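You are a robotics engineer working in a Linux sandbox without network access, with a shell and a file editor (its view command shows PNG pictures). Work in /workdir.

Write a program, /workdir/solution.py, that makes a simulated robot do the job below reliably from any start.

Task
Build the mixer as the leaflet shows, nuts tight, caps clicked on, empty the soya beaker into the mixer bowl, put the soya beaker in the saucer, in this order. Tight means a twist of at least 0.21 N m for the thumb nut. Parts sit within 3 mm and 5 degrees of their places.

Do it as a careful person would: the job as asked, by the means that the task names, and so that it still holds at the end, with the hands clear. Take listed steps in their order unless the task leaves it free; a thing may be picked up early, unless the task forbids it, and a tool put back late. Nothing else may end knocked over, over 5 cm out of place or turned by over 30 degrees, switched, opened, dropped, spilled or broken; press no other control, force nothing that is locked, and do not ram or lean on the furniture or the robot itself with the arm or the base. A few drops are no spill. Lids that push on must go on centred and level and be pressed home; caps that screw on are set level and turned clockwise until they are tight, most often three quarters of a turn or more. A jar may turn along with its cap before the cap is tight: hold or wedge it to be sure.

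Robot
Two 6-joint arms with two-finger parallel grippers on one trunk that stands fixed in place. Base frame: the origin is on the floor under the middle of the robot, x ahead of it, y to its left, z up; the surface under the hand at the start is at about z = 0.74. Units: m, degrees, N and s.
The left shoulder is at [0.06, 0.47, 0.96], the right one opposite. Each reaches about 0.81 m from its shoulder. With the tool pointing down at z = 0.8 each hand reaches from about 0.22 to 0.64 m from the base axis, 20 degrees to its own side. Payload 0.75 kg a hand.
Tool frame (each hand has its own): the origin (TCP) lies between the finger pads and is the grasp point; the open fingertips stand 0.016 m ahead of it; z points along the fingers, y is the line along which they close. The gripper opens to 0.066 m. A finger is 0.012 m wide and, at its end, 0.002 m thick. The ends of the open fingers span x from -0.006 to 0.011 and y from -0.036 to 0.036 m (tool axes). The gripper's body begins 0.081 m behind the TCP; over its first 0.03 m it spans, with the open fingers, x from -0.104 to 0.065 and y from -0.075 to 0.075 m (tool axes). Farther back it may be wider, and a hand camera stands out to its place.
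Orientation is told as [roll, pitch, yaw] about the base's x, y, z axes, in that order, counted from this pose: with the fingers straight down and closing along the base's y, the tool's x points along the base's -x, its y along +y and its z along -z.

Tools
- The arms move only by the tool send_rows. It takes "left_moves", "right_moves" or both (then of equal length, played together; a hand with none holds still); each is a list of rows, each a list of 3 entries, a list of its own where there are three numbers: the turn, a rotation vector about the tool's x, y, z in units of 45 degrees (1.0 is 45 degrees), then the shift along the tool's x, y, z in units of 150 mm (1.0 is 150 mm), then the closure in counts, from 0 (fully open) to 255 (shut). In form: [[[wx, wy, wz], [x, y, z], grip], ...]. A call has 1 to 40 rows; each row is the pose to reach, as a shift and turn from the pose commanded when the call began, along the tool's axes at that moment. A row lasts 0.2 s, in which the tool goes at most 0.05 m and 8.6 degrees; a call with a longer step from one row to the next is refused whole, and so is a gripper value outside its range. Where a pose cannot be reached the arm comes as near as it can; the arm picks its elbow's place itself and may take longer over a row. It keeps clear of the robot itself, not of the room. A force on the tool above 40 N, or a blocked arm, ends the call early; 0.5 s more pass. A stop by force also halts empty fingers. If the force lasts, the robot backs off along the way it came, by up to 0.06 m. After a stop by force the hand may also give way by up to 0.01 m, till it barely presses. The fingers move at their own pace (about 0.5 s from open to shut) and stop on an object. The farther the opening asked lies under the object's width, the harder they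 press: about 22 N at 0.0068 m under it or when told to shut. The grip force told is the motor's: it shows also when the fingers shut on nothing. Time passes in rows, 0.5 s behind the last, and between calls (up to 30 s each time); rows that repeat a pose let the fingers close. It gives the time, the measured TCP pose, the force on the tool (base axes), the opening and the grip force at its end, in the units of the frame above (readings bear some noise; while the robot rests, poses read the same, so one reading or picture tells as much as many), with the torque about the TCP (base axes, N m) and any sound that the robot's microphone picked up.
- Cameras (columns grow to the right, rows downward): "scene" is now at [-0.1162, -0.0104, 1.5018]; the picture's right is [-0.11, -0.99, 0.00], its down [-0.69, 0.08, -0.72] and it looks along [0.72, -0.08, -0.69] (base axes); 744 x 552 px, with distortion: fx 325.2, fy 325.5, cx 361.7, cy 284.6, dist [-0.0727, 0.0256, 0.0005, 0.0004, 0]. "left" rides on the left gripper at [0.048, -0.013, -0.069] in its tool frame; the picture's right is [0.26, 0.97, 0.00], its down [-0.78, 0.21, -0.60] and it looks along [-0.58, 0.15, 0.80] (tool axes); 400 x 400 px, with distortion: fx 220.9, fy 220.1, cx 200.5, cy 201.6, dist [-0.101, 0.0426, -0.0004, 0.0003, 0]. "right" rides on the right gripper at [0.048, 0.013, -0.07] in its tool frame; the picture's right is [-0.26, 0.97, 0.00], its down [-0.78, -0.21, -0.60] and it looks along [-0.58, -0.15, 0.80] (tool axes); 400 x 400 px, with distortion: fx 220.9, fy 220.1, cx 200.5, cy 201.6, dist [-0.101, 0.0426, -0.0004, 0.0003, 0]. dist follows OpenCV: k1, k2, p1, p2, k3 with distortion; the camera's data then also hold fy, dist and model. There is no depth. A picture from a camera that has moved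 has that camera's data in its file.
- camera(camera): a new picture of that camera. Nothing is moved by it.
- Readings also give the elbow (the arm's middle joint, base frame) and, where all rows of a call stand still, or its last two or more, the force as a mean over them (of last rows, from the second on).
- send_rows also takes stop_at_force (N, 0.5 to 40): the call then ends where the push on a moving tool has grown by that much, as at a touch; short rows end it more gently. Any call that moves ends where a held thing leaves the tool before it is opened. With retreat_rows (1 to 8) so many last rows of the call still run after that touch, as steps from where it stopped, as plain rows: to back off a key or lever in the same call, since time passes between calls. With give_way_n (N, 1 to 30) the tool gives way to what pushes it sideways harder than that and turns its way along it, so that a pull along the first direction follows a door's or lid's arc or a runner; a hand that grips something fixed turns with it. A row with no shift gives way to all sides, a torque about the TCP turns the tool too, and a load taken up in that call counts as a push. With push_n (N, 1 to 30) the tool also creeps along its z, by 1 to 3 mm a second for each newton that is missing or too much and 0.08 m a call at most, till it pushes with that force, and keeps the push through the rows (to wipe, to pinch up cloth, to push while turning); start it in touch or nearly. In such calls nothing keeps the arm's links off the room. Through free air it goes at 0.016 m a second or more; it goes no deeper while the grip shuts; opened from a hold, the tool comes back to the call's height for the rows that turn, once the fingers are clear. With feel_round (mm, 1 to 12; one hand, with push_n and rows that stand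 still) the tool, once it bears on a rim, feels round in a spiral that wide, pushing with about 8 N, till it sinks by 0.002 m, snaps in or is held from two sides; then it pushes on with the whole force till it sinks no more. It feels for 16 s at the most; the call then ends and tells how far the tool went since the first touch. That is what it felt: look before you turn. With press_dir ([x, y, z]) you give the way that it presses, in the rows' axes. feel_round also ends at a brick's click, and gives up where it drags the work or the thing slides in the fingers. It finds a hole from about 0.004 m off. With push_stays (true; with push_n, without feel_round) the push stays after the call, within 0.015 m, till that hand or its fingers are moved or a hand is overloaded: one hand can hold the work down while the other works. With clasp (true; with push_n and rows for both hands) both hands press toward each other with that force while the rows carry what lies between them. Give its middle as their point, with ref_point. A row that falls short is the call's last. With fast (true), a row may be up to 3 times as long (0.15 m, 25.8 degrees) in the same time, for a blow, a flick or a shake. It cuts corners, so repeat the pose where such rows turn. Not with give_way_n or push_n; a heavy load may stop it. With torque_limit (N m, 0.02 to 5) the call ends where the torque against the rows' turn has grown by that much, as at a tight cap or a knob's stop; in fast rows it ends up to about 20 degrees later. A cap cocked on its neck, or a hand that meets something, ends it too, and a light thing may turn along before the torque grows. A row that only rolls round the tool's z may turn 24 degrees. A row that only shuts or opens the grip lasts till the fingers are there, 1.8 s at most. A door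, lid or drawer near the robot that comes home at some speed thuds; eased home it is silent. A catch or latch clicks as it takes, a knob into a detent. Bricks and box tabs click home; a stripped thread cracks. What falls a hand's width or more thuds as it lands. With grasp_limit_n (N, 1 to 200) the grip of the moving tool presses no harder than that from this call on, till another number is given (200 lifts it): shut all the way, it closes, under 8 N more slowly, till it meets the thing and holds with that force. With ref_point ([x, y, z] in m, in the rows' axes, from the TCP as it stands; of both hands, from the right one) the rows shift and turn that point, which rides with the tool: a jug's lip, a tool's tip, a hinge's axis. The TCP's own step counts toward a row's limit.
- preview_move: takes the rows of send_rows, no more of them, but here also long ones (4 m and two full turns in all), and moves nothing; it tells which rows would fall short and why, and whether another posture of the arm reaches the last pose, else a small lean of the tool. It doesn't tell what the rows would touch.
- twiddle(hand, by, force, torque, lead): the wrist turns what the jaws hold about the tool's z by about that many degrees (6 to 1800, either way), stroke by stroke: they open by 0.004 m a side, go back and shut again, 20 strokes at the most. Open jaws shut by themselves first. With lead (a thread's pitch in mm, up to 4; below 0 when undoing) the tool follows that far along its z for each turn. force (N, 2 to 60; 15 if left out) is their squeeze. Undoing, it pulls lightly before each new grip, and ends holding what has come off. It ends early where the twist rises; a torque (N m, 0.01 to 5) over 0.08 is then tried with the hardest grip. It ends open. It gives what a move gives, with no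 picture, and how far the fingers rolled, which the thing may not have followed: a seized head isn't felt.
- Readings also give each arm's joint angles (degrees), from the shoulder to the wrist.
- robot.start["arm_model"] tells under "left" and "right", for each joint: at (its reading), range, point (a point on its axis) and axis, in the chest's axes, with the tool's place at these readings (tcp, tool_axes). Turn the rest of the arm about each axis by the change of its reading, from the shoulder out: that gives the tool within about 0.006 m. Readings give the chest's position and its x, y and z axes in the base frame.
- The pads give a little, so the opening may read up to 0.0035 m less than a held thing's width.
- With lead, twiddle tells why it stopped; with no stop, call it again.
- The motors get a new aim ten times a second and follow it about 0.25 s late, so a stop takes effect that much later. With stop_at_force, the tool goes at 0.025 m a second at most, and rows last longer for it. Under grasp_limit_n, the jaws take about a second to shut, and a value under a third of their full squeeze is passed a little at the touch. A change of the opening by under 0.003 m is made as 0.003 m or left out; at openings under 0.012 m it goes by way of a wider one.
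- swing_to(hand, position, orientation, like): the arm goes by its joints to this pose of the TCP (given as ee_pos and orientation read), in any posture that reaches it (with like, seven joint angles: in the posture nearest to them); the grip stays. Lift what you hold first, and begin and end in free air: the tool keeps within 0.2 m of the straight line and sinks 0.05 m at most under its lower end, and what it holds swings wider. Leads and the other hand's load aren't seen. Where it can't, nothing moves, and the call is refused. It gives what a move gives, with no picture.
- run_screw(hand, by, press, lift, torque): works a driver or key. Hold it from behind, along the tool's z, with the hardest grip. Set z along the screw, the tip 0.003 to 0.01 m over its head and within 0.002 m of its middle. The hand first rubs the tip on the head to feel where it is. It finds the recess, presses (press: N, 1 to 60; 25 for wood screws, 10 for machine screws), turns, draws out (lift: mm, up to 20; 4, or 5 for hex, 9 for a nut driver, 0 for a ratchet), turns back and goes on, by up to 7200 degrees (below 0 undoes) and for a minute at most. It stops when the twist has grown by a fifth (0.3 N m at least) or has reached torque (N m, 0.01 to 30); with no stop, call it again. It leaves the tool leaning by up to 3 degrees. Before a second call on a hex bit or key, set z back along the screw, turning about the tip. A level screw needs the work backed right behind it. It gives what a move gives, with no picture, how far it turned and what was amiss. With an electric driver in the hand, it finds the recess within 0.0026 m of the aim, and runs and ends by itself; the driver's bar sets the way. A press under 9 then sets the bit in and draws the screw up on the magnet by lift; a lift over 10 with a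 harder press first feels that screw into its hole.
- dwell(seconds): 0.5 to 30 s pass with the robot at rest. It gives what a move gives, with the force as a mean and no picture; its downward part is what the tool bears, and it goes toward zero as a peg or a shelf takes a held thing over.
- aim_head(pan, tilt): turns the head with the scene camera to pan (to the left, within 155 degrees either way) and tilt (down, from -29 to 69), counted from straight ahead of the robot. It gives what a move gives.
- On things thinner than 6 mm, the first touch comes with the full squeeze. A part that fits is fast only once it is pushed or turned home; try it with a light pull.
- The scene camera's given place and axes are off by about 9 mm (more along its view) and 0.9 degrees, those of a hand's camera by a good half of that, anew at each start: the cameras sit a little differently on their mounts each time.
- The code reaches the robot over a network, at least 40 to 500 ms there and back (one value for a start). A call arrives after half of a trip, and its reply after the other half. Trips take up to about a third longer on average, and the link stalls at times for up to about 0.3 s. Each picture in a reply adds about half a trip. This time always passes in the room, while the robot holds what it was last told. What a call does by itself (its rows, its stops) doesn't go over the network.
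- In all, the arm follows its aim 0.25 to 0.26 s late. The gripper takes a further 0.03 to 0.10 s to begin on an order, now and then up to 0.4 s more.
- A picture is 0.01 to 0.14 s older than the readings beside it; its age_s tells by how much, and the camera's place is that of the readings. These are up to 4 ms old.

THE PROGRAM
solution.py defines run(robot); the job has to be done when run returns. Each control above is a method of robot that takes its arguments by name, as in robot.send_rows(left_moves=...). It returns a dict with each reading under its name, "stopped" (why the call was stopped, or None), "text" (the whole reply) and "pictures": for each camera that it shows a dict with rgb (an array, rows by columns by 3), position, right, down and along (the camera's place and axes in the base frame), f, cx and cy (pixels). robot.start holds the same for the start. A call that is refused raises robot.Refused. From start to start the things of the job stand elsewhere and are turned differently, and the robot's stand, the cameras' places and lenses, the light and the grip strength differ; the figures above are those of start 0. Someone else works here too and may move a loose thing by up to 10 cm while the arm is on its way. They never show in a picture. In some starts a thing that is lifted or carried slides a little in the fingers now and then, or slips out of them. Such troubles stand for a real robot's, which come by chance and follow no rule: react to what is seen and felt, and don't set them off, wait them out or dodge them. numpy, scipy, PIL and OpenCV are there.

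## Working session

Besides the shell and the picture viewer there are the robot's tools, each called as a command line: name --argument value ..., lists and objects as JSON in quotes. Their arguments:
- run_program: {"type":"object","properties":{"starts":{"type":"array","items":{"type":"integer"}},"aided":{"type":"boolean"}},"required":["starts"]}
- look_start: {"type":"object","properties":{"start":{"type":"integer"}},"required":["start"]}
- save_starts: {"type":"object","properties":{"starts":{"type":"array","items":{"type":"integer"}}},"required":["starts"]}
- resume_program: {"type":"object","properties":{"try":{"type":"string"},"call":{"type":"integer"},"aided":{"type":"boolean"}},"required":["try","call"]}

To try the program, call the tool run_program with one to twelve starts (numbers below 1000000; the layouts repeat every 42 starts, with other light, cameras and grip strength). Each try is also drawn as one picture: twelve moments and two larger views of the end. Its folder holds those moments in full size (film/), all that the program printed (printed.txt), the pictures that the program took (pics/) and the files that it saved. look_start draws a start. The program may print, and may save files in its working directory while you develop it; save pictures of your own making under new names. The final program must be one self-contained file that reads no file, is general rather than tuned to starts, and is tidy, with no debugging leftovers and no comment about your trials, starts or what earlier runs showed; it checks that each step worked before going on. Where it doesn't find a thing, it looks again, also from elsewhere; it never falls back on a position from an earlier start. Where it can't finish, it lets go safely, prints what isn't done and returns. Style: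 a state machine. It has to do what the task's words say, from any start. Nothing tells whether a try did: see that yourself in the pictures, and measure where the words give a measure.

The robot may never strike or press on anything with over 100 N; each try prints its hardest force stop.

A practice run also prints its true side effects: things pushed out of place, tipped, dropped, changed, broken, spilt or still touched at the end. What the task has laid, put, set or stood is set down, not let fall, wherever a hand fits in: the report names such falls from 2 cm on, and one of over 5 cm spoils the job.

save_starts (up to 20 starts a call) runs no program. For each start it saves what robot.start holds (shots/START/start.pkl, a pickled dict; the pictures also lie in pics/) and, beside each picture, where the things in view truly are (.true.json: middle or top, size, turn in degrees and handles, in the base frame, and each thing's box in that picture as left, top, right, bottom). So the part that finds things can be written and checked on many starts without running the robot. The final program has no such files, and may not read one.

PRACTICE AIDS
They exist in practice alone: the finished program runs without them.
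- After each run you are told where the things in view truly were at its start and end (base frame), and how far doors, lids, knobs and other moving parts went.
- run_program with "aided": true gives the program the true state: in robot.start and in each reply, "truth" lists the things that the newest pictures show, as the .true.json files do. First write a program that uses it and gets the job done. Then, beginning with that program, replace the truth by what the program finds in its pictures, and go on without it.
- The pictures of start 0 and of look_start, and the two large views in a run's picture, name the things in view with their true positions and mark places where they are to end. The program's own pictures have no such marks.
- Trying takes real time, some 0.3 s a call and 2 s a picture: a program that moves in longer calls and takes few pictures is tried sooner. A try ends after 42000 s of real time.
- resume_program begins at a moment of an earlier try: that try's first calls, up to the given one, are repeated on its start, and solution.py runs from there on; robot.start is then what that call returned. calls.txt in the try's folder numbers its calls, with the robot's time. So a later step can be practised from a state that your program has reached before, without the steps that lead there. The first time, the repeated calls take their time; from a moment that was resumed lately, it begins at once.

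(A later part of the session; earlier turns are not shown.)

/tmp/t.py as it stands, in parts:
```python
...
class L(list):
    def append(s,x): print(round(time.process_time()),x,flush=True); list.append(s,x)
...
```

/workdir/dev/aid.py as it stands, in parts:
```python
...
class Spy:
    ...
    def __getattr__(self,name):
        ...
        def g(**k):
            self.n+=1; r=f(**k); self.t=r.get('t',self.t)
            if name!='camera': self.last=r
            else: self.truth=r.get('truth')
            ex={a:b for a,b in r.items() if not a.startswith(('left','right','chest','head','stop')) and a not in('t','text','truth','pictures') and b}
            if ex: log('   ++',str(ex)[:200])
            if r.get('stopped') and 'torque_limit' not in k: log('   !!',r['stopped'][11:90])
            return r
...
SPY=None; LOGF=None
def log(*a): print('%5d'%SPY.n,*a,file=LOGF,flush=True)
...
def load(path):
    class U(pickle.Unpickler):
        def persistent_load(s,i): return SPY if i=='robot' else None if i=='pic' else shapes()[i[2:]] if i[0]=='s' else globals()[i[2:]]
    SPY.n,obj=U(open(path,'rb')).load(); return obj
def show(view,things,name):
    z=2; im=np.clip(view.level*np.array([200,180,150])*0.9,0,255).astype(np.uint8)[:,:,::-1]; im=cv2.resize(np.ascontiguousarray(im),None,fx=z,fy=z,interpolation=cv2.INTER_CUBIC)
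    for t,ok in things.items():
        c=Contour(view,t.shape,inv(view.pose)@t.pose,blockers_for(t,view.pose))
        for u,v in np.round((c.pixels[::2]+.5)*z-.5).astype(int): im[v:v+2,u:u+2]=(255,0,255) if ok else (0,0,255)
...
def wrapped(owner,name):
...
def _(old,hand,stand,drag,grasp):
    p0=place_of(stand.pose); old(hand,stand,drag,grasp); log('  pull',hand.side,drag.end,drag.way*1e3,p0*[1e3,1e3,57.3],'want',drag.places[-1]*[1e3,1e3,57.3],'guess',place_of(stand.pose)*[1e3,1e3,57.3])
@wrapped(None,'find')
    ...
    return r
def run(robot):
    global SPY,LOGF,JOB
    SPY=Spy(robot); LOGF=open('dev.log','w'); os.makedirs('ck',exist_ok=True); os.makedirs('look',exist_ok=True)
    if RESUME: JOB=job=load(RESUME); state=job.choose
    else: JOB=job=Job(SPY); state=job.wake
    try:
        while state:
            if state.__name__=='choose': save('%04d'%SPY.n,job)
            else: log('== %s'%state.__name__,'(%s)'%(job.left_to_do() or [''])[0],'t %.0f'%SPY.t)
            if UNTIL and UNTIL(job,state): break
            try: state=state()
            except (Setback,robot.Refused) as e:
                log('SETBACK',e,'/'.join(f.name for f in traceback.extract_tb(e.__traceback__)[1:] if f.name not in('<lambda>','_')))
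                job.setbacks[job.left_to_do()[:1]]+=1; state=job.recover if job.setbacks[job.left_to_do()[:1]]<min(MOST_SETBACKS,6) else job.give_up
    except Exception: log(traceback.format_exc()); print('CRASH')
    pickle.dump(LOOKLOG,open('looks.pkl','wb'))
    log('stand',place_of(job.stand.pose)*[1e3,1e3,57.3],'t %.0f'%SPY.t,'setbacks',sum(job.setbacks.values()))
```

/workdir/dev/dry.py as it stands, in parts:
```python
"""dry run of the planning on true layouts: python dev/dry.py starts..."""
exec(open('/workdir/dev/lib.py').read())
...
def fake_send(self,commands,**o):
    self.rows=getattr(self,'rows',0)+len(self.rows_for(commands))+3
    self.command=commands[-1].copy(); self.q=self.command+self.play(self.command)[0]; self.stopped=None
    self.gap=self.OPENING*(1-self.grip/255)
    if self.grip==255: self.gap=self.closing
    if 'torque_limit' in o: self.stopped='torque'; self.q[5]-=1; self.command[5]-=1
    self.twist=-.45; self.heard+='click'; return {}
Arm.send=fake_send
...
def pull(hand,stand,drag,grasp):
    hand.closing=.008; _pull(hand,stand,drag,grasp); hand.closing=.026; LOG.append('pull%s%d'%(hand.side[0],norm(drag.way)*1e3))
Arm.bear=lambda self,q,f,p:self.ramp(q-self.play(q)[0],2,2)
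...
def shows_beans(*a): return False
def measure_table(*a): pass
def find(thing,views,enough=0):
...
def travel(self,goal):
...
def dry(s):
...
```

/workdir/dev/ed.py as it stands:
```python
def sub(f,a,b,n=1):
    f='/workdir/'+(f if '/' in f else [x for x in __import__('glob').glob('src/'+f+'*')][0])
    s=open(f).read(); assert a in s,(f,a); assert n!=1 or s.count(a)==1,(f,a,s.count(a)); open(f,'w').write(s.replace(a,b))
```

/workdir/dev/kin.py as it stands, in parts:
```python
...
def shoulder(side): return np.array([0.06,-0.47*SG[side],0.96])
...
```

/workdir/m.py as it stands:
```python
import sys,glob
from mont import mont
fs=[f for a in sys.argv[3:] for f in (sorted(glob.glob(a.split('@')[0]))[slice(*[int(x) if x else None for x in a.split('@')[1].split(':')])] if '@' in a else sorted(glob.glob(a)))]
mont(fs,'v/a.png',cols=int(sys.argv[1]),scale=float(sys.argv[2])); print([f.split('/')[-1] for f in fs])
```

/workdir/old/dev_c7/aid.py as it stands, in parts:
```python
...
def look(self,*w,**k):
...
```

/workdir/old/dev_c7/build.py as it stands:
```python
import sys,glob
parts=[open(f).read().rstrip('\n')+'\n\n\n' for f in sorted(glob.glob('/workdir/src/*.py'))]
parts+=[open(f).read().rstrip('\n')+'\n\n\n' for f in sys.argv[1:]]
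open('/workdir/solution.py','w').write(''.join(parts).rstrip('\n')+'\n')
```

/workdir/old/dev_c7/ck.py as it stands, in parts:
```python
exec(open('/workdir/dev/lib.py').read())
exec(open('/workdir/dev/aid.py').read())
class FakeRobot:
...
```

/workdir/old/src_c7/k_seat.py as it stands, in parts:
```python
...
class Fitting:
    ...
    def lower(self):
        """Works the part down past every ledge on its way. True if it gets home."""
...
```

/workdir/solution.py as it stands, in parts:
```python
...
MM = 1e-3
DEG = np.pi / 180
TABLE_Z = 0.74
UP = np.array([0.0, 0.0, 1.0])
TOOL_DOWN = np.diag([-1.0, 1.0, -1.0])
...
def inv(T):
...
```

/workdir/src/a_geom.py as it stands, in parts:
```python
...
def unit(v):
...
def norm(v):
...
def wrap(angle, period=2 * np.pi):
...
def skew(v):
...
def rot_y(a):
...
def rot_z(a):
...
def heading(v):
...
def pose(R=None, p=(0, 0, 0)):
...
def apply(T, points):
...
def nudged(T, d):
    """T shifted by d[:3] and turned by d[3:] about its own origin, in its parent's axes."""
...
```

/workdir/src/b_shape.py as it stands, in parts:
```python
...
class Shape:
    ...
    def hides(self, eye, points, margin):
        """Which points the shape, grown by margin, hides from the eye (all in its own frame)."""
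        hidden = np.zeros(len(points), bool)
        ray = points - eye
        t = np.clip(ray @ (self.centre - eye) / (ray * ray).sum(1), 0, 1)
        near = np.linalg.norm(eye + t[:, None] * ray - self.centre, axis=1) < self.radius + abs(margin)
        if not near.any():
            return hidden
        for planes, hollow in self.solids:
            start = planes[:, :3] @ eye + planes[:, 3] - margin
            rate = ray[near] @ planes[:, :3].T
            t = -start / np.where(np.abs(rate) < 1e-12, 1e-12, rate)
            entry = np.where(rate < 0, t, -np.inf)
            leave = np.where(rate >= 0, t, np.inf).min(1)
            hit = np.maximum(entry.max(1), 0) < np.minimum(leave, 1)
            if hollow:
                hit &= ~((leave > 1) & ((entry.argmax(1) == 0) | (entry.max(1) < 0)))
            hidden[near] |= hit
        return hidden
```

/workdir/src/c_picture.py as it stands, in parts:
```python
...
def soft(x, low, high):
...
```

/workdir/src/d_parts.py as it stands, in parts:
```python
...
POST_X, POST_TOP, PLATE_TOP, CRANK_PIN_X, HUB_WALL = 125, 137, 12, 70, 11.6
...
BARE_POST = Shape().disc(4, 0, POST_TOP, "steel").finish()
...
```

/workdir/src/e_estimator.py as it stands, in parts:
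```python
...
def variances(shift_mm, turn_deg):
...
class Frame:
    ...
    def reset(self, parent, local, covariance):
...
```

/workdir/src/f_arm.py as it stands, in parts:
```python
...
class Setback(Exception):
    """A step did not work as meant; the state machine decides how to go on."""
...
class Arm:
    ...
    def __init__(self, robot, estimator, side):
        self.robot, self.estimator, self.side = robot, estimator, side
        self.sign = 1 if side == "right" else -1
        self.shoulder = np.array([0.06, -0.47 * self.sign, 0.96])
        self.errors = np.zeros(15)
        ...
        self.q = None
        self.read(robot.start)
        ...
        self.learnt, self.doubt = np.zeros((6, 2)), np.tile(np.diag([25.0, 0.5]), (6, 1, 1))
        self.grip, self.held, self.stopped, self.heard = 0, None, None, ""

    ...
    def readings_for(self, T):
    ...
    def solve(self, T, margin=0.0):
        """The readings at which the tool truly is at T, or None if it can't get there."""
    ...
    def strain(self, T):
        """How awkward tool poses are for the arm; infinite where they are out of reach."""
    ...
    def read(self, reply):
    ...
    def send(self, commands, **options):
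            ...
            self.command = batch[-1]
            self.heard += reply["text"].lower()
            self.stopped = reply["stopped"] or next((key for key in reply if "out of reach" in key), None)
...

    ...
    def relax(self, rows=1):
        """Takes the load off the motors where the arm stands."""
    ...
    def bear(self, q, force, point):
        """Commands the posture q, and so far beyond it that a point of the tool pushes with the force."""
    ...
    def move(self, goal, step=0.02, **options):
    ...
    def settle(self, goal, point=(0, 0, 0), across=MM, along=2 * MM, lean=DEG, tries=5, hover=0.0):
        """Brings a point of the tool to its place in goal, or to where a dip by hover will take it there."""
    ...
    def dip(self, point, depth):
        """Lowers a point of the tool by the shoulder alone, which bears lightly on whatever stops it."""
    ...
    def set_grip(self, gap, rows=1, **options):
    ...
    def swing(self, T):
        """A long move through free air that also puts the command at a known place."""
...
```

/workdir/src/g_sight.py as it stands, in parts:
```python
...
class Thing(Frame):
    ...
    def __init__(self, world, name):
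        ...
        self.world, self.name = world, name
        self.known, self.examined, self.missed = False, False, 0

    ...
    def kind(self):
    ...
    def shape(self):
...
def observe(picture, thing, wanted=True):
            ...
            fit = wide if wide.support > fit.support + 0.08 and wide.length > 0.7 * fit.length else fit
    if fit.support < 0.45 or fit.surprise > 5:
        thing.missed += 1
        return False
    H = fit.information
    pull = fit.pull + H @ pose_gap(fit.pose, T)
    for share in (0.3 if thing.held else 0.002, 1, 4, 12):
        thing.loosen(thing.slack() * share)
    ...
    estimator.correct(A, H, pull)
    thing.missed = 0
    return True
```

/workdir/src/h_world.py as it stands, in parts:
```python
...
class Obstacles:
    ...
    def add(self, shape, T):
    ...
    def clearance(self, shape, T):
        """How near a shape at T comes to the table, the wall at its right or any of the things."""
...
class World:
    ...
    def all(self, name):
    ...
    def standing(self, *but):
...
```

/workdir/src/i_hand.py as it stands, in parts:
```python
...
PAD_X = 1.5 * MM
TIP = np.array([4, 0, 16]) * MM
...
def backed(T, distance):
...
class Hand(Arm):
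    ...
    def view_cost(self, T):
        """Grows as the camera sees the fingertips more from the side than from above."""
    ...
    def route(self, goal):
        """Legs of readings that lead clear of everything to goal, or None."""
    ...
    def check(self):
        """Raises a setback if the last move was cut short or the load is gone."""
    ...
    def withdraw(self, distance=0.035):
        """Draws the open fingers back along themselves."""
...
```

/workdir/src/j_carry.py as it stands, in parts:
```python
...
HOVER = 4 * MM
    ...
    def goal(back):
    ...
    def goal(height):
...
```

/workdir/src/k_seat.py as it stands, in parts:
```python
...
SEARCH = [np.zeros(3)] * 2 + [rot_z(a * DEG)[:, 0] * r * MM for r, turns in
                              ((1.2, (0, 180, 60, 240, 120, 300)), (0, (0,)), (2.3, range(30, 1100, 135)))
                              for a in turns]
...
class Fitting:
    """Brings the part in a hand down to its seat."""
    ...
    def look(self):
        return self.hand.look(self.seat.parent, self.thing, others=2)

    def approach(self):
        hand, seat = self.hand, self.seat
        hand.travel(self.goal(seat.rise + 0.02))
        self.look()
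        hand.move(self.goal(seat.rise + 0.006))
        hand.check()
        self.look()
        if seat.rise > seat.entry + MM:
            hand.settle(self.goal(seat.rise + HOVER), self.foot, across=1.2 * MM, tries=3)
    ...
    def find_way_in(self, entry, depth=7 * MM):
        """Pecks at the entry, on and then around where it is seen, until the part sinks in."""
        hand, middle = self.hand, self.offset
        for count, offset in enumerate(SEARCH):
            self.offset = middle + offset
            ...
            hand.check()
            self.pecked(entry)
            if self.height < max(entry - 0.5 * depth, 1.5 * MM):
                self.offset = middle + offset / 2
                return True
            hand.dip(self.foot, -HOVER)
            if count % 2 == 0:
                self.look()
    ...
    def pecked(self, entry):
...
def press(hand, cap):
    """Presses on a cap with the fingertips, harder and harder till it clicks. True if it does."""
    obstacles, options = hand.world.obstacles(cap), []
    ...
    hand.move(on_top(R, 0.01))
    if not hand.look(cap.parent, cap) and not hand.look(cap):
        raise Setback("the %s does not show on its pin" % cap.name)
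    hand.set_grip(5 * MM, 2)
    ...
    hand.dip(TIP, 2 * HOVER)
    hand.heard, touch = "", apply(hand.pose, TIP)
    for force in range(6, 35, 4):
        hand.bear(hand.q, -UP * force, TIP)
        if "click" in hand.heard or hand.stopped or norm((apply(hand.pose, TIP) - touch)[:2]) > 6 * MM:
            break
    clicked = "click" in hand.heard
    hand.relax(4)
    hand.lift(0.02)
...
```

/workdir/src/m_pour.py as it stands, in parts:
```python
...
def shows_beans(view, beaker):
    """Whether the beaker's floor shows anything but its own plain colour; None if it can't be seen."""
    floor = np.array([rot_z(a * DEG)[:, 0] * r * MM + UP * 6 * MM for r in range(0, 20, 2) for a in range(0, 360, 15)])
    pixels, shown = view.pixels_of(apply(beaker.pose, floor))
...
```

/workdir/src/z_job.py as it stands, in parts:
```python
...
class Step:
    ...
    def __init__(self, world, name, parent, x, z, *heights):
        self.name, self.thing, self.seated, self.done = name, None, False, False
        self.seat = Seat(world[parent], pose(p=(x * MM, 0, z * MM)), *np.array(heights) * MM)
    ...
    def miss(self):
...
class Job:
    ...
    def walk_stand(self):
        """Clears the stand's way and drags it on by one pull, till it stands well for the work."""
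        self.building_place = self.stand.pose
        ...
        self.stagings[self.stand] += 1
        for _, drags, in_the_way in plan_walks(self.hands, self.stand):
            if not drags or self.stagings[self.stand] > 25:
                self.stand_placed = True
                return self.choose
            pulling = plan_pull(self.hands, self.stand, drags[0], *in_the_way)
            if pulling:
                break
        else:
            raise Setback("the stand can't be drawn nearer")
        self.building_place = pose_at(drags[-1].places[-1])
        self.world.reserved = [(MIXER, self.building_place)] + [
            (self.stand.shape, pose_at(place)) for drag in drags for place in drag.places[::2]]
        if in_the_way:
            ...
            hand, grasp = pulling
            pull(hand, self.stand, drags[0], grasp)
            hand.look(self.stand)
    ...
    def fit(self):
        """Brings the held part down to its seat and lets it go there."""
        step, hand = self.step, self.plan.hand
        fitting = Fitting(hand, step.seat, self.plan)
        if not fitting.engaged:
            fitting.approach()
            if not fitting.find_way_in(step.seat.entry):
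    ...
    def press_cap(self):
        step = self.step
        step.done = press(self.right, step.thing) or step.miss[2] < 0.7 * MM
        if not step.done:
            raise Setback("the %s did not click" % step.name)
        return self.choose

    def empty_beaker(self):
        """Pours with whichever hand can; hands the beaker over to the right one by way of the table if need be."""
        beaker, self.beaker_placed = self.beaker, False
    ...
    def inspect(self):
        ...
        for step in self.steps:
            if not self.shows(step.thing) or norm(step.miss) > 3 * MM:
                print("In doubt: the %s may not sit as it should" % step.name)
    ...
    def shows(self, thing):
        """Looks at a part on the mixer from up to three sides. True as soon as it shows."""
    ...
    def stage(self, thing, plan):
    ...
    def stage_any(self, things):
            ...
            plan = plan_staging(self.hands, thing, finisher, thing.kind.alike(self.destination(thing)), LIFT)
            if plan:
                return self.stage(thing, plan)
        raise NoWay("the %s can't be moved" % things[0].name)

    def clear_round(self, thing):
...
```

View /workdir/v/a.png

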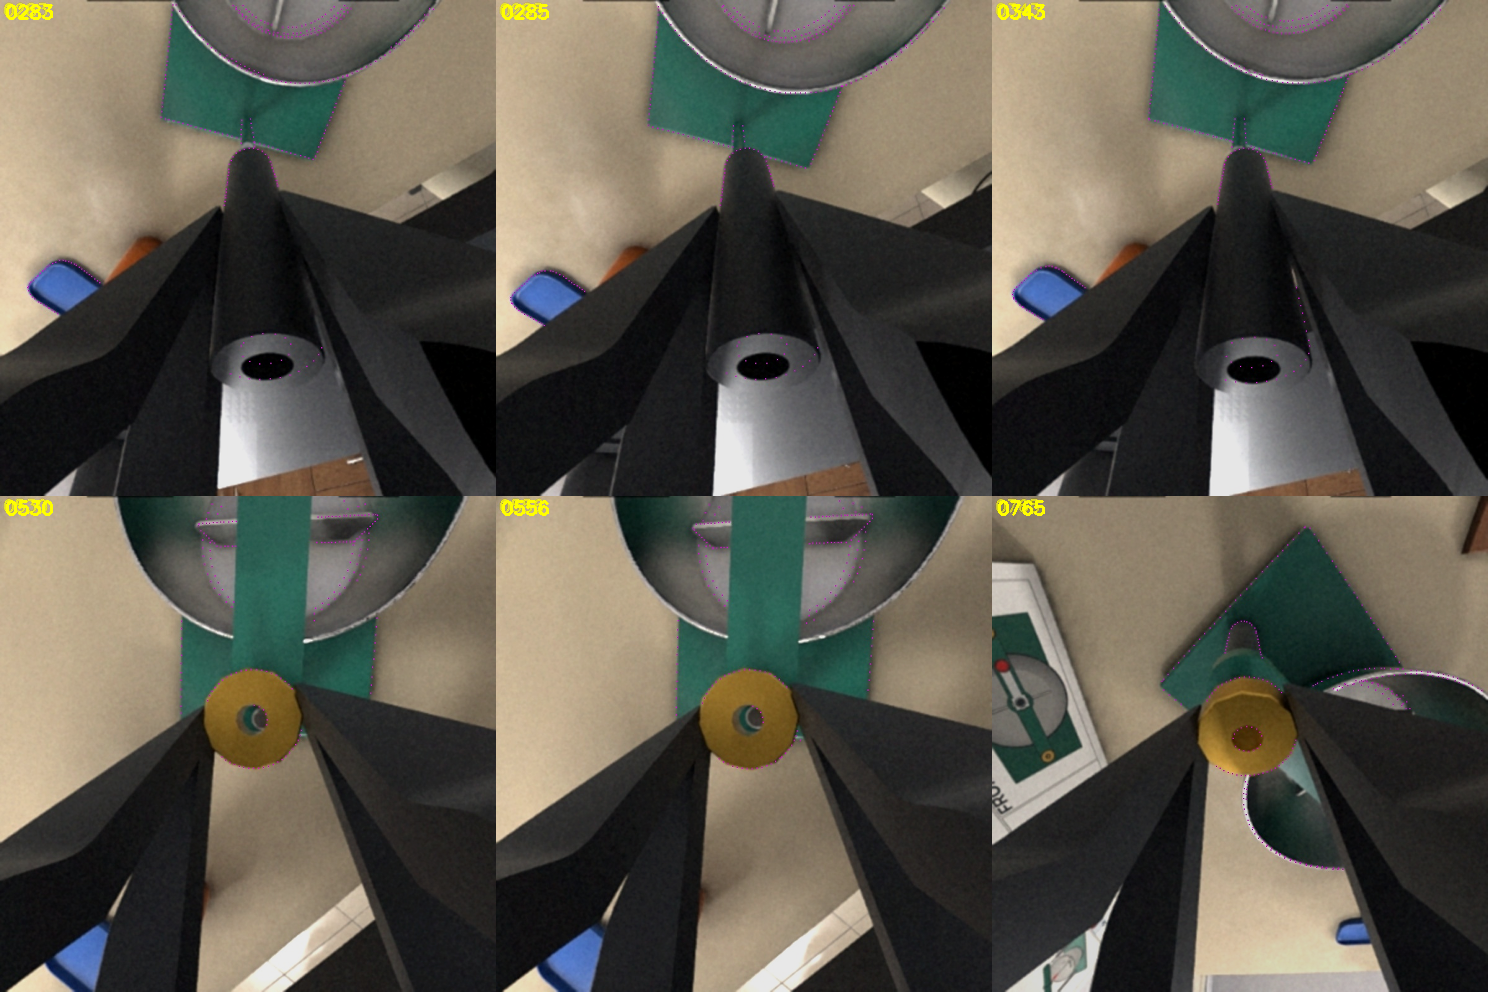

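```bash
cd /workdir && for r in 046_start0 046_start7; do python - $r <<'E'
import re,sys
out=''
for l in open(f'runs/{sys.argv[1]}/dev.log'):
    if '== fit' in l: out+='\n'+l.split('the')[1].split(')')[0]+':'
    if 'peck' in l: v=l.split('at')[1].strip(' []\n').split(); out+=' (%s,%s)%s'%tuple(v)
    if 'let go' in l: out+=' => '+l.split('at')[1].split('seen')[0]
print(out)
E
done; grep -n "stroke\|twist" runs/046_start0/dev.log | cut -c1-90 | tail -22
```

```text
 bowl: (-1.4,3.)-0.5 =>  [-1.2  2.9 -2.9] 
 paddle: (-2.7,-3.3)9.2 =>  [3.  2.2 1.7] 
 sleeve: (-0.5,-0.9)117.6 =>  [-1.4 -0.6  1.4] 
 sleeve: (1.4,-0.1)123.4 (-1.,-0.3)116.8 =>  [-0.9 -0.3  0.4] 
 bridge: (-0.4,-0.3)27. (0.1,1.4)27.3 (0.8,0.6)27.2 (-2.5,-1.2)24.6 (-0.,0.4)27.4 (0.2,-0.8)27.4 (-1.6,-0.2)19.8 =>  [-1.3  0.2 -1.4] 
 bush: (-0.5,0.9)34.7 =>  [ 0.6  2.5 -0.4] 
 nut: (-0.6,-0.1)17.1 (-1.2,-1.)12.8 =>  [-1.4 -1.2  5.6] 
 nut: (0.3,-1.6)18.3 (1.2,0.5)18.2 (2.4,0.5)18.2 (-2.7,-0.3)14. =>  [-2.1 -0.6  7.8] 
 crank: (-1.3,-0.6)13.8 =>  [ 0.1 -1.3  1.2] 
 crank cap: (-0.3,-0.2)17.1 =>  [0.7 1.1 8.5] 
 shaft cap: (1.7,1.4)11.7 (0.4,0.2)11.4 (3.5,1.4)11.1 (-2.7,0.5)6.4 =>  [-3.7  0.4  4.1] 

 bowl: (-2.,1.2)1.5 =>  [-3.   1.6  0.8] 
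 paddle: (-2.9,-1.5)11.8 =>  [-1.   2.3  1.9] 
 sleeve: (-0.4,-0.5)121.6 (-0.4,-0.7)121.5 (1.1,-1.2)121.5 (0.1,-0.8)121.3 (1.1,0.7)121.4 (0.2,-0.1)121.3 (-1.4,-0.2)121.5 (0.7,-1.4)121.3 (-2.1,0.1)121.6 (1.2,1.)121.5 (-3.3,1.1)121.1 (1.1,-2.3)123.5 (-0.1,2.1)120. (-2.1,-0.9)121.1 (2.7,1.4)122.4 (-0.8,2.2)119.2 =>  [-0.1  2.2 -2.3] 
 sleeve: (-0.1,-0.2)117.2 =>  [0.1 0.2 0.5] 
 bridge: (0.2,-1.3)27.5 (-0.4,-1.1)27.3 (1.1,0.1)27.5 (-2.,0.5)23.3 =>  [-0.8  1.7  1.4] 
 bush: (-1.7,-1.)35.5 =>  [0.5 1.2 0. ] 
 nut: (-0.3,1.8)17.9 (-0.1,0.2)18.5 (0.5,-0.7)17.5 (-0.7,-0.2)17.8 (1.5,1.1)15.2 (-0.7,-1.5)17.7 (-0.2,1.7)17.7 (0.9,-0.5)18.2 (0.1,-0.6)17.7 (1.9,0.5)14.3 =>  [1.8 0.9 7.5] 
 nut: (0.3,0.3)16.5 (-0.,-1.)16.3 (1.9,0.4)16.2 (-1.5,-0.9)17.5 (-0.8,0.9)16.5 (-0.4,-1.3)16.8 (-0.3,1.2)16.3 (1.4,-2.1)17.4 (-0.3,0.1)16.3 (2.4,1.1)16.3 (-3.9,-1.1)16.5 (2.1,-1.3)16.4 (-0.3,2.3)13.9 =>  [0.2 2.5 5.4] 
 crank: (-0.6,-1.1)15. =>  [3.3 0.3 1.3] 
 crank cap: (-1.,-0.1)19.5 (1.2,0.8)20.4 (1.,-0.)20.2 (-0.7,0.3)19.7 (-0.4,0.3)14.8 =>  [-2.1  1.3  9.4] 
 shaft cap: (-0.,0.5)6.2 =>  [0.7 1.3 3.1] 
598:  648     stroke 295 twist -0.05 gap 25.2 
606:  659     stroke 295 twist -0.05 gap 26.9 
612:  668     stroke 294 twist -0.07 gap 25.2 
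617:  676     stroke 294 twist -0.04 gap 27.1 
622:  684     stroke 294 twist -0.07 gap 25.1 
627:  692     stroke 294 twist -0.05 gap 27.1 
632:  700     stroke 295 twist -0.05 gap 25.1 
637:  707     stroke 165 twist 0.20 gap 27.1 stopped in row 29 (right hand)
651:  723     stroke 7 twist 0.16 gap 25.2 stopped in row 3 (right hand):
665:  739     stroke 13 twist 0.19 gap 25.2 stopped in row 3 (right hand):
728:  804     stroke 295 twist -0.05 gap 25.2 
736:  815     stroke 295 twist -0.02 gap 27.1 
743:  825     stroke 294 twist -0.02 gap 25.1 
748:  833     stroke 295 twist -0.03 gap 27.1 
753:  841     stroke 294 twist -0.07 gap 25.1 
760:  851     stroke 295 twist 0.02 gap 26.9 
767:  861     stroke 294 twist -0.03 gap 25.1 
775:  871     stroke 57 twist 0.04 gap 0.0 stopped in row 12 (right hand)
790:  887     stroke 224 twist 0.20 gap 25.2 stopped in row 39 (right hand)
806:  903     stroke 3 twist 0.17 gap 25.3 stopped in row 3 (right hand):
```

```bash
cd /workdir && cat > src/l_walk.py <<'E'
# ---------------------------------------------------------------------------
# Walking the stand, by its posts, to where the right hand can work on it from straight above
# ---------------------------------------------------------------------------

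# The stand is heavy, but a pull across one post swings it easily about the other. A swing is told by the
# pulled post's end (1 or -1), the turn, and the stand's places (x, y, heading) on the way.
Swing = namedtuple("Swing", "end turn places")
POST = POST_X * MM
PLATE = np.array([0.145, 0.075])
SWINGS = np.array([(end, sense * turn * DEG) for end in (1, -1) for sense in (1, -1) for turn in (6, 11, 17, 24, 32, 41)])


def along(angles):
    return np.stack([np.cos(angles), np.sin(angles)], -1)


def place_of(T):
    return np.r_[T[:2, 3], heading(T[:, 0])]


def pose_at(place):
    return pose(rot_z(place[2]), np.r_[place[:2], TABLE_Z])


def post_at(places, end):
    return places[..., :2] + POST * along(places[..., 2]) * np.asarray(end)[..., None]


def swung(place, end, turn):
    turned = place[2] + np.asarray(turn)
    return np.concatenate([post_at(place, -end) + POST * along(turned) * np.asarray(end)[..., None], turned[..., None]], -1)


def plate_distances(places, points):
    """How far the points lie outside the stand's plate, for each of its places."""
    off, axis = points - places[..., None, :2], along(places[..., None, 2])
    beyond = np.abs(np.stack([(off * axis).sum(-1), (off * axis[..., ::-1] * [-1, 1]).sum(-1)], -1)) - PLATE
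    return np.linalg.norm(np.maximum(beyond, 0), axis=-1)


def unhandiness(places, left, right):
    """How badly places suit the work: both posts are for the right hand, the middle for the left as well."""
    posts = post_at(places[..., None, :], [1, -1])
    reach = np.linalg.norm(posts - right.shoulder[:2], axis=-1)
    across = np.linalg.norm(places[..., :2] - left.shoulder[:2], axis=-1)
    excess = [(reach - 0.515) / 0.03, (reach - 0.54) / 0.008, (0.31 - posts[..., 0]) / 0.02, (across[..., None] - 0.68) / 0.04]
    return sum((np.maximum(term, 0) ** 2).sum(-1) for term in excess)


def pull_costs(hand, places, end):
    """How awkward it is to pull a post at these places; an arm reaches less far for a pull along itself."""
    posts = post_at(places, end)
    off = posts - hand.shoulder[:2]
    radial = np.abs((unit(off) * along(places[..., 2] + np.pi / 2)).sum(-1))
    beyond = np.linalg.norm(off, axis=-1) - (0.72 - 0.07 * soft(radial, 0.5, 1))
    return np.where((beyond < 0) & (posts[..., 0] > 0.27), soft(beyond, -0.06, 0), np.inf)


def plan_walks(hands, stand):
    """Walks, best first, as their cost, their swings and the things that have to make way."""
    world, start = stand.world, place_of(stand.pose)
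    things, outlines = [thing for thing in world.standing(stand) if thing.loose], []
    for thing in things:
        points = apply(thing.pose, thing.shape.cloud)
        points = points[points[:, 2] < TABLE_Z + 0.14, :2]
        outlines.append(points[np.unique(np.round(points / 0.02), axis=0, return_index=True)[1]].astype(np.float32))
    bother = np.array([{"bridge": 3, "bowl": 4}.get(thing.name, 1.5) if thing.kind.pinches else 1e3 for thing in things])
    bother += 2 * np.array([thing.stuck for thing in things])
    beam, taken = [(0.0, start, [], np.zeros(len(things), bool))], set()
    walks, (end, turn) = [(unhandiness(start, *hands), [], beam[0][3])], SWINGS.T
    margins = np.array([np.clip(plate_distances(start, outline).min() - 2 * MM, MM, 0.02) for outline in outlines])
    for _ in range(8):
        steps = []
        for spent, place, swings, hit in beam:
            places = np.stack([swung(place, end, turn * share) for share in (0, 0.25, 0.5, 0.75, 1)], 1)
            cost = spent + 1 + 0.5 * np.abs(turn) + np.min([pull_costs(hand, places, end[:, None]).max(1) for hand in hands], 0)
            corners = places[:, -1, 0] - np.abs(along(places[:, -1, 2])) @ PLATE
            ranks = cost + 2 * np.log1p(unhandiness(places[:, -1], *hands))
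            steps += [[ranks[k], cost[k], hit, swings + [Swing(end[k], turn[k], places[k])]]
                      for k in np.flatnonzero(np.isfinite(cost) & (corners > world.table[0, 0] + 0.01))]
        swept = np.array([step[3][-1].places[1:] for step in steps], np.float32).reshape(-1, 4, 3)
        room = np.array([plate_distances(swept, outline).min((1, 2)) for outline in outlines]).T
        for step, hit in zip(steps, room < margins):
            step[2] = step[2] | hit
            step[0] += step[2] @ bother
        beam = []
        for rank, spent, hit, swings in sorted(steps, key=first):
            place = swings[-1].places[-1]
            walks.append((spent + hit @ bother + unhandiness(place, *hands), swings, hit))
            cell = tuple(np.round(place / [0.015, 0.015, 0.1]))
            if rank < 1e3 and cell not in taken and len(beam) < 200:
                taken.add(cell)
                beam.append((spent, place, swings, hit))
        if not beam or min(beam, key=first)[0] > min(walks, key=first)[0]:
            break
    return [(cost, swings, list(itertools.compress(things, hit)))
            for cost, swings, hit in sorted(walks, key=first)[:400] if cost < 1e3]


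def plan_pull(hands, stand, swing, *gone):
    """The hand and the tool's first pose for a swing, with the post crossing a finger that pushes it; or None."""
    obstacles, options = stand.world.obstacles(stand, *gone), []
    obstacles.add(BARE_POST, pose(p=np.r_[post_at(swing.places[0], -swing.end), TABLE_Z]))
    posts = post_at(swing.places, swing.end)
    for skew_angle, side, lean, height in itertools.product(range(-45, 46, 15), (0, 180), (30, 45, 58, -30, -45, -58), (0.06, 0.085)):
        R = rot_z(swing.places[2, 2] + (side + skew_angle) * DEG) @ rot_y(lean * DEG) @ TOOL_DOWN
        poses = [pose(R, np.r_[post, TABLE_Z + height] - R @ [PAD_X, 0, -2 * MM]) for post in posts]
        poses = np.array([backed(poses[0], 0.05)] + poses)
        for hand in hands:
            cost = hand.strain(poses).max() + 0.3 * hand.view_cost(poses[1]) + (skew_angle / 40) ** 2 + 10 * height
            options.append((cost, hand, poses))
    for cost, hand, poses in sorted(options, key=first):
        if cost < 12 and all(hand.clearance(obstacles, T, 0.034) > 0.012 for T in poses):
            return hand, poses[1]
    return None


def pull(hand, stand, swing, grasp):
    """Takes the post and draws it round the other one, pushing harder only as long as it lags."""
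    local = inv(stand.pose) @ grasp
    hand.set_grip(0.034)
    for back in (0.05, 0.025):
        (hand.travel if back > 0.03 else hand.move)(backed(stand.pose @ local, back))
        if not hand.look(stand) and not hand.look(stand):
            raise Setback("the stand is not where it was seen")
    hand.move(stand.pose @ local, 0.01)
    hand.settle(stand.pose @ local, across=2 * MM, along=3 * MM, lean=2 * DEG, tries=2)
    hand.check()
    hand.set_grip(0, 2)
    try:
        if not 3 * MM < hand.gap < 12 * MM:
            raise Setback("the fingers did not close on the post")
        start, place, sense = hand.pose, place_of(stand.pose), np.sign(swing.turn)
        spoke, force, turned, stops = 2 * POST * swing.end * along(place[2]), 0.0, 0.0, 0
        for _ in range(8 + int(abs(swing.turn) / (2 * DEG))):
            aim = sense * min(abs(swing.turn), sense * turned + 4.5 * DEG)
            shift, ahead = rot_z(aim)[:2, :2] @ spoke - spoke, np.r_[along(heading(spoke) + aim + sense * np.pi / 2), 0]
            hand.bear(hand.readings_for(nudged(start, np.r_[shift, 0, 0, 0, 0])), force * ahead, np.zeros(3))
            turned = wrap(heading(spoke + (hand.pose - start)[:2, 3]) - heading(spoke))
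            force = 0.0 if hand.stopped else np.clip(force + 45 * sense * (aim - turned), 0, 26)
            stops += bool(hand.stopped)
            if sense * (swing.turn - turned) < DEG or stops > 1 or hand.gap < 3 * MM:
                break
        hand.relax(3)
        place = swung(place, swing.end, wrap(heading(spoke + (hand.pose - start)[:2, 3]) - heading(spoke)))
        A = np.eye(6)
        A[:3, 3:] = skew(np.r_[along(place[2]) * POST * swing.end, 0])
        stand.reset(stand.estimator, pose_at(place), A @ variances([5, 5, 0.2], [0.05, 0.05, 1.5 + 5 * abs(turned)]) @ A.T)
    finally:
        hand.set_grip(0.04, 2)
        hand.withdraw(0.05)
E
python - <<'E'
exec(open('dev/ed.py').read())
sub('b_shape','''                hit &= ~((leave > 1) & ((entry.argmax(1) == 0) | (entry.max(1) < 0)))''','''                inside = (leave - 1) * np.linalg.norm(ray[near], axis=1) > 4 * MM + margin
                hit &= ~(inside & ((entry.argmax(1) == 0) | (entry.max(1) < 0)))''')
sub('g_sight','''    if fit.support < 0.45 or fit.surprise > 5:
        thing.missed += 1
        return False''','''    if fit.support < 0.45 or fit.surprise > 5 + 8 * soft(fit.support, 0.7, 0.9):
        thing.missed += wanted
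        return False''')
sub('g_sight','(0.3 if thing.held else 0.002, 1, 4, 12)','(0.3 if thing.held else 0.002, 1, 4, 12, 40)')
sub('g_sight','''    thing.missed = 0
    return True''','''    while isinstance(thing, Thing):
        thing.missed, thing = 0, thing.parent
    return True''')
sub('g_sight','self.known, self.examined, self.missed = False, False, 0','self.known, self.examined, self.missed, self.stuck = False, False, 0, 0')
sub('f_arm','self.heard += reply["text"].lower()','self.clicked |= any(word in str(reply.get("heard")) for word in ("snap", "click"))')
sub('f_arm','self.grip, self.held, self.stopped, self.heard = 0, None, None, ""','self.grip, self.held, self.stopped, self.clicked = 0, None, None, False')
sub('k_seat','''((1.2, (0, 180, 60, 240, 120, 300)), (0, (0,)), (2.3, range(30, 1100, 135)))''','''((1.4, (0, 180, 60, 240, 120, 300)), (0, (0,)), (2.5, range(30, 1100, 135)),
                               (3.4, range(0, 1080, 108)))''')
sub('k_seat','self.thing, others=2)','self.thing, others=4)')
sub('k_seat','''        hand, seat = self.hand, self.seat
        hand.travel(self.goal(seat.rise + 0.02))
        self.look()
        hand.move(self.goal(seat.rise + 0.006))
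        hand.check()
        self.look()
''','''        """Comes in by way of a place from which the camera sees past the part to its seat."""
        hand, seat = self.hand, self.seat
        above = self.goal(seat.rise + 0.02)
        aside = nudged(above, np.r_[unit(above[:3, 0] * [1, 1, 0]) * -0.025, 0, 0, 0])
        if hand.solve(aside) is not None and hand.clearance(hand.world.obstacles(), aside) > 8 * MM and hand.route(aside):
            hand.travel(aside)
            self.look()
        hand.travel(self.goal(seat.rise + 0.02))
        self.look()
        hand.move(self.goal(seat.rise + 0.006))
        hand.check()
        self.look()
''')
sub('k_seat','''        hand, middle = self.hand, self.offset
''','''        hand, middle, rims = self.hand, self.offset, [entry]
''')
sub('k_seat','''            self.pecked(entry)
            if self.height < max(entry - 0.5 * depth, 1.5 * MM):
                self.offset = middle + offset / 2
                return True
            hand.dip(self.foot, -HOVER)
''','''            if entry - 0.5 * depth < self.height < np.median(rims) - 1.2 * MM:
                hand.dip(self.foot, 1.5 * depth)
                hand.check()
            self.pecked(entry)
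            if self.height < max(entry - 0.6 * depth, 1.5 * MM):
                self.offset = (self.thing.pose - self.seat.parent.pose @ self.local)[:3, 3] * [1, 1, 0]
                return True
            rims.append(self.height)
            hand.dip(self.foot, -HOVER)
''')
sub('k_seat','entry - 0.5 * depth < self.height <','entry - 0.6 * depth < self.height <')
sub('k_seat','''                self.offset = (self.thing.pose - self.seat.parent.pose @ self.local)[:3, 3] * [1, 1, 0]
''','''                self.offset = middle + 0.8 * offset
''')
sub('k_seat','''    hand.heard, touch = "", apply(hand.pose, TIP)
    for force in range(6, 35, 4):
        hand.bear(hand.q, -UP * force, TIP)
        if "click" in hand.heard or hand.stopped or norm((apply(hand.pose, TIP) - touch)[:2]) > 6 * MM:
            break
    clicked = "click" in hand.heard
''','''    touch = apply(hand.pose, TIP)
    for force in range(4, 35, 3):
        hand.bear(hand.q, -UP * force, TIP)
        if hand.clicked and force > 8 or hand.stopped or norm((apply(hand.pose, TIP) - touch)[:2]) > 6 * MM:
            break
''')
sub('k_seat','''    hand.look(cap.parent, cap)
    return clicked''','''    hand.look(cap.parent, cap)''')
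sub('k_seat','''harder and harder till it clicks. True if it does."""''','''harder and harder till it clicks."""''')
sub('z_job','''        step.done = press(self.right, step.thing) or step.miss[2] < 0.7 * MM
        if not step.done:
            raise Setback("the %s did not click" % step.name)
''','''        press(self.right, step.thing)
        step.presses += 1
        step.done = any(hand.clicked for hand in self.hands) or step.presses > 2 and step.miss[2] < MM
        if not step.done:
            step.seated = step.presses % 3 > 0
            raise Setback("the %s did not click" % step.name)
''')
sub('z_job','self.name, self.thing, self.seated, self.done = name, None, False, False','self.name, self.thing, self.seated, self.done, self.presses = name, None, False, False, 0')
sub('z_job','''        fitting = Fitting(hand, step.seat, self.plan)
''','''        fitting = Fitting(hand, step.seat, self.plan)
        self.left.clicked = self.right.clicked = False
''')
sub('z_job','''        for _, drags, in_the_way in plan_walks(self.hands, self.stand):
            if not drags or self.stagings[self.stand] > 25:
                self.stand_placed = True
                return self.choose
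            pulling = plan_pull(self.hands, self.stand, drags[0], *in_the_way)
            if pulling:
                break
''','''        tried = set()
        for _, swings, in_the_way in plan_walks(self.hands, self.stand):
            if not swings or self.stagings[self.stand] > 30:
                self.stand_placed = True
                return self.choose
            attempt = swings[0].end, swings[0].turn, *in_the_way
            pulling = attempt not in tried and plan_pull(self.hands, self.stand, swings[0], *in_the_way)
            tried.add(attempt)
            if pulling:
                break
''')
sub('z_job','drags[-1].places[-1]','swings[-1].places[-1]')
sub('z_job','for drag in drags for place in drag.places[::2]','for swing in swings for place in swing.places[::2]')
sub('z_job','drags[0], grasp','swings[0], grasp')
sub('z_job','drags it on by one pull','swings it on by one pull')
sub('z_job','''            if plan:
                return self.stage(thing, plan)
''','''            if plan:
                return self.stage(thing, plan)
            thing.stuck += 1
''')
sub('z_job','''            if not self.shows(step.thing) or norm(step.miss) > 3 * MM:''','''            if step.name != "bush" and not self.shows(step.thing) or norm(step.miss) > 3 * MM:''')
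sub('m_pour','UP * 6 * MM','UP * 8 * MM')
sub('dev/dry.py',"self.heard+='click'","self.clicked=True")
sub('dev/dry.py',"norm(drag.way)*1e3","drag.turn/DEG")
sub('dev/dry.py',"def measure_table","Hand.poured=lambda *a:None\ndef measure_table")
sub('dev/aid.py',"drag.way*1e3","round(drag.turn/DEG)")
sub('dev/aid.py',"def run(robot):","""def _poured(h,tilt):
    if tilt>1.2: h.look(others=0); log('   poured %.0f'%(tilt/DEG),'true tilt',[(t['tilt'],t['centre']) for t in SPY.truth or [] if 'beaker' in t['name']])
Hand.poured=_poured
@wrapped(Arm,'relax')
def _(old,h,*a):
    if h.twist<-.25: log('    final twist %.2f'%h.twist)
    return old(h,*a)
def run(robot):""")
sub('dev/aid.py',"    SPY.n,obj=U(open(path,'rb')).load(); return obj","""    SPY.n,obj=U(open(path,'rb')).load()
    for t in obj.world.things: t.__dict__.setdefault('stuck',0)
    for t in obj.steps: t.__dict__.setdefault('presses',0)
    for t in obj.hands: t.__dict__.setdefault('clicked',False)
    return obj""")
sub('dev/aid.py',"ex={a:b for a,b in r.items() if not a.startswith(('left','right','chest','head','stop'))","ex={a:b for a,b in r.items() if not a.startswith(('left','right','chest','head','stop'))")
E
cat > dev/x.py <<'E'
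RESUME='/workdir/runs/046_start7/ck/1373.pkl'
def UNTIL(job,state): return sum(job.setbacks.values())>8
E
python dev/build.py dev/aid.py dev/x.py; grep -n "!!" dev/aid.py
```

```text
15:            if r.get('stopped') and 'torque_limit' not in k: log('   !!',r['stopped'][11:90])
```

resume_program --try "046_start7" --call 1373 --aided true

```text
start 7: the program ran to its end; ended at 3136 s after 58 calls; force stops 9, the hardest at 40 N; side effects: none; picture: runs/047_start7/film.png
truly, at the start (base frame, m): mixer stand middle [0.466, -0.061, 0.808], turned -105.0 degrees; mixer bowl middle [0.518, 0.274, 0.776], turned 114.0 degrees; mixer paddle middle [0.557, -0.354, 0.807], turned -164.0 degrees; mixer bridge middle [0.25, -0.07, 0.745], turned -96.0 degrees; long sleeve middle [0.338, -0.285, 0.795], turned -90.0 degrees; long sleeve middle [0.338, -0.345, 0.795], turned -90.0 degrees; shaft bush middle [0.433, -0.272, 0.75], turned -142.0 degrees; mixer crank middle [0.461, -0.524, 0.757], turned 121.0 degrees; thumb nut middle [0.315, -0.159, 0.747], turned -47.0 degrees; thumb nut middle [0.302, -0.499, 0.747], turned 52.0 degrees; shaft cap middle [0.366, -0.534, 0.748], turned -38.0 degrees; crank cap middle [0.427, -0.396, 0.751], turned 150.0 degrees; soya beaker middle [0.3, 0.169, 0.783], turned 101.0 degrees; saucer top [0.322, 0.311, 0.744], turned -89.0 degrees; saucer middle [0.322, 0.311, 0.746], turned -89.0 degrees; peg board middle [0.31, -0.36, 0.753], turned -90.0 degrees
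truly, at the end (base frame, m): mixer stand middle [0.427, -0.122, 0.808], turned -51.0 degrees; mixer bowl middle [0.428, -0.122, 0.79], turned -1.0 degrees; mixer paddle middle [0.428, -0.123, 0.825], turned -142.0 degrees; mixer bridge middle [0.428, -0.122, 0.854], turned -51.0 degrees; long sleeve middle [0.505, -0.22, 0.801], turned -91.0 degrees; long sleeve middle [0.349, -0.025, 0.801], turned -44.0 degrees; shaft bush middle [0.428, -0.122, 0.859], turned -121.0 degrees; mixer crank middle [0.407, -0.096, 0.885], turned 130.0 degrees; thumb nut middle [0.505, -0.22, 0.866], turned -82.0 degrees; thumb nut middle [0.35, -0.024, 0.866], turned 159.0 degrees; shaft cap middle [0.428, -0.122, 0.889], turned -58.0 degrees; crank cap middle [0.384, -0.069, 0.898], turned 55.0 degrees; soya beaker middle [0.326, 0.307, 0.787], turned 27.0 degrees; saucer top [0.322, 0.311, 0.744], turned -89.0 degrees; saucer middle [0.322, 0.311, 0.746], turned -89.0 degrees; peg board middle [0.307, -0.362, 0.753], turned -89.0 degrees
```

```bash
cd /workdir; python lg.py 047_start7 | cut -c1-170; cat runs/047_start7/printed.txt | tail; ls runs/047_start7/look
```

```text
1373 == empty_beaker (empty the beaker) t 0
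1373 pick beaker left cost 5.4 lean 53 w 54 [299.6 168.4 782.9] -> [495.3 -69.4 830.]
1386 gap 54.2 in hand [1. 1.9 0.2] turn [-0.7 1.4 -0.9]
1397 poured 75 true tilt [(77, [0.529, -0.123, 0.882])]
1400 poured 92 true tilt [(94, [0.515, -0.132, 0.891])]
1403 poured 108 true tilt [(109, [0.5, -0.134, 0.909])]
1406 poured 123 true tilt [(124, [0.493, -0.125, 0.918])]
1408 poured 138 true tilt [(139, [0.48, -0.117, 0.93])]
1420 == place_beaker (put the beaker in the saucer) t 3110
1431 SETBACK there are still beans in the beaker place_beaker
1431 == recover (empty the beaker) t 3136
1431 stand [427.3 -123.6 128.7] t 3136 setbacks 9
1377.jpg
1380.jpg
1386.jpg
1388.jpg
1397.jpg
1400.jpg
1403.jpg
1406.jpg
1408.jpg
1422.jpg
1429.jpg
1431.jpg
```

```bash
cd /workdir && L=runs/047_start7/look; python m.py 4 0.46 $L/1388.jpg $L/1397.jpg $L/1400.jpg $L/1403.jpg $L/1406.jpg $L/1408.jpg $L/1422.jpg $L/1431.jpg
```

```text
['1388.jpg', '1397.jpg', '1400.jpg', '1403.jpg', '1406.jpg', '1408.jpg', '1422.jpg', '1431.jpg']
```

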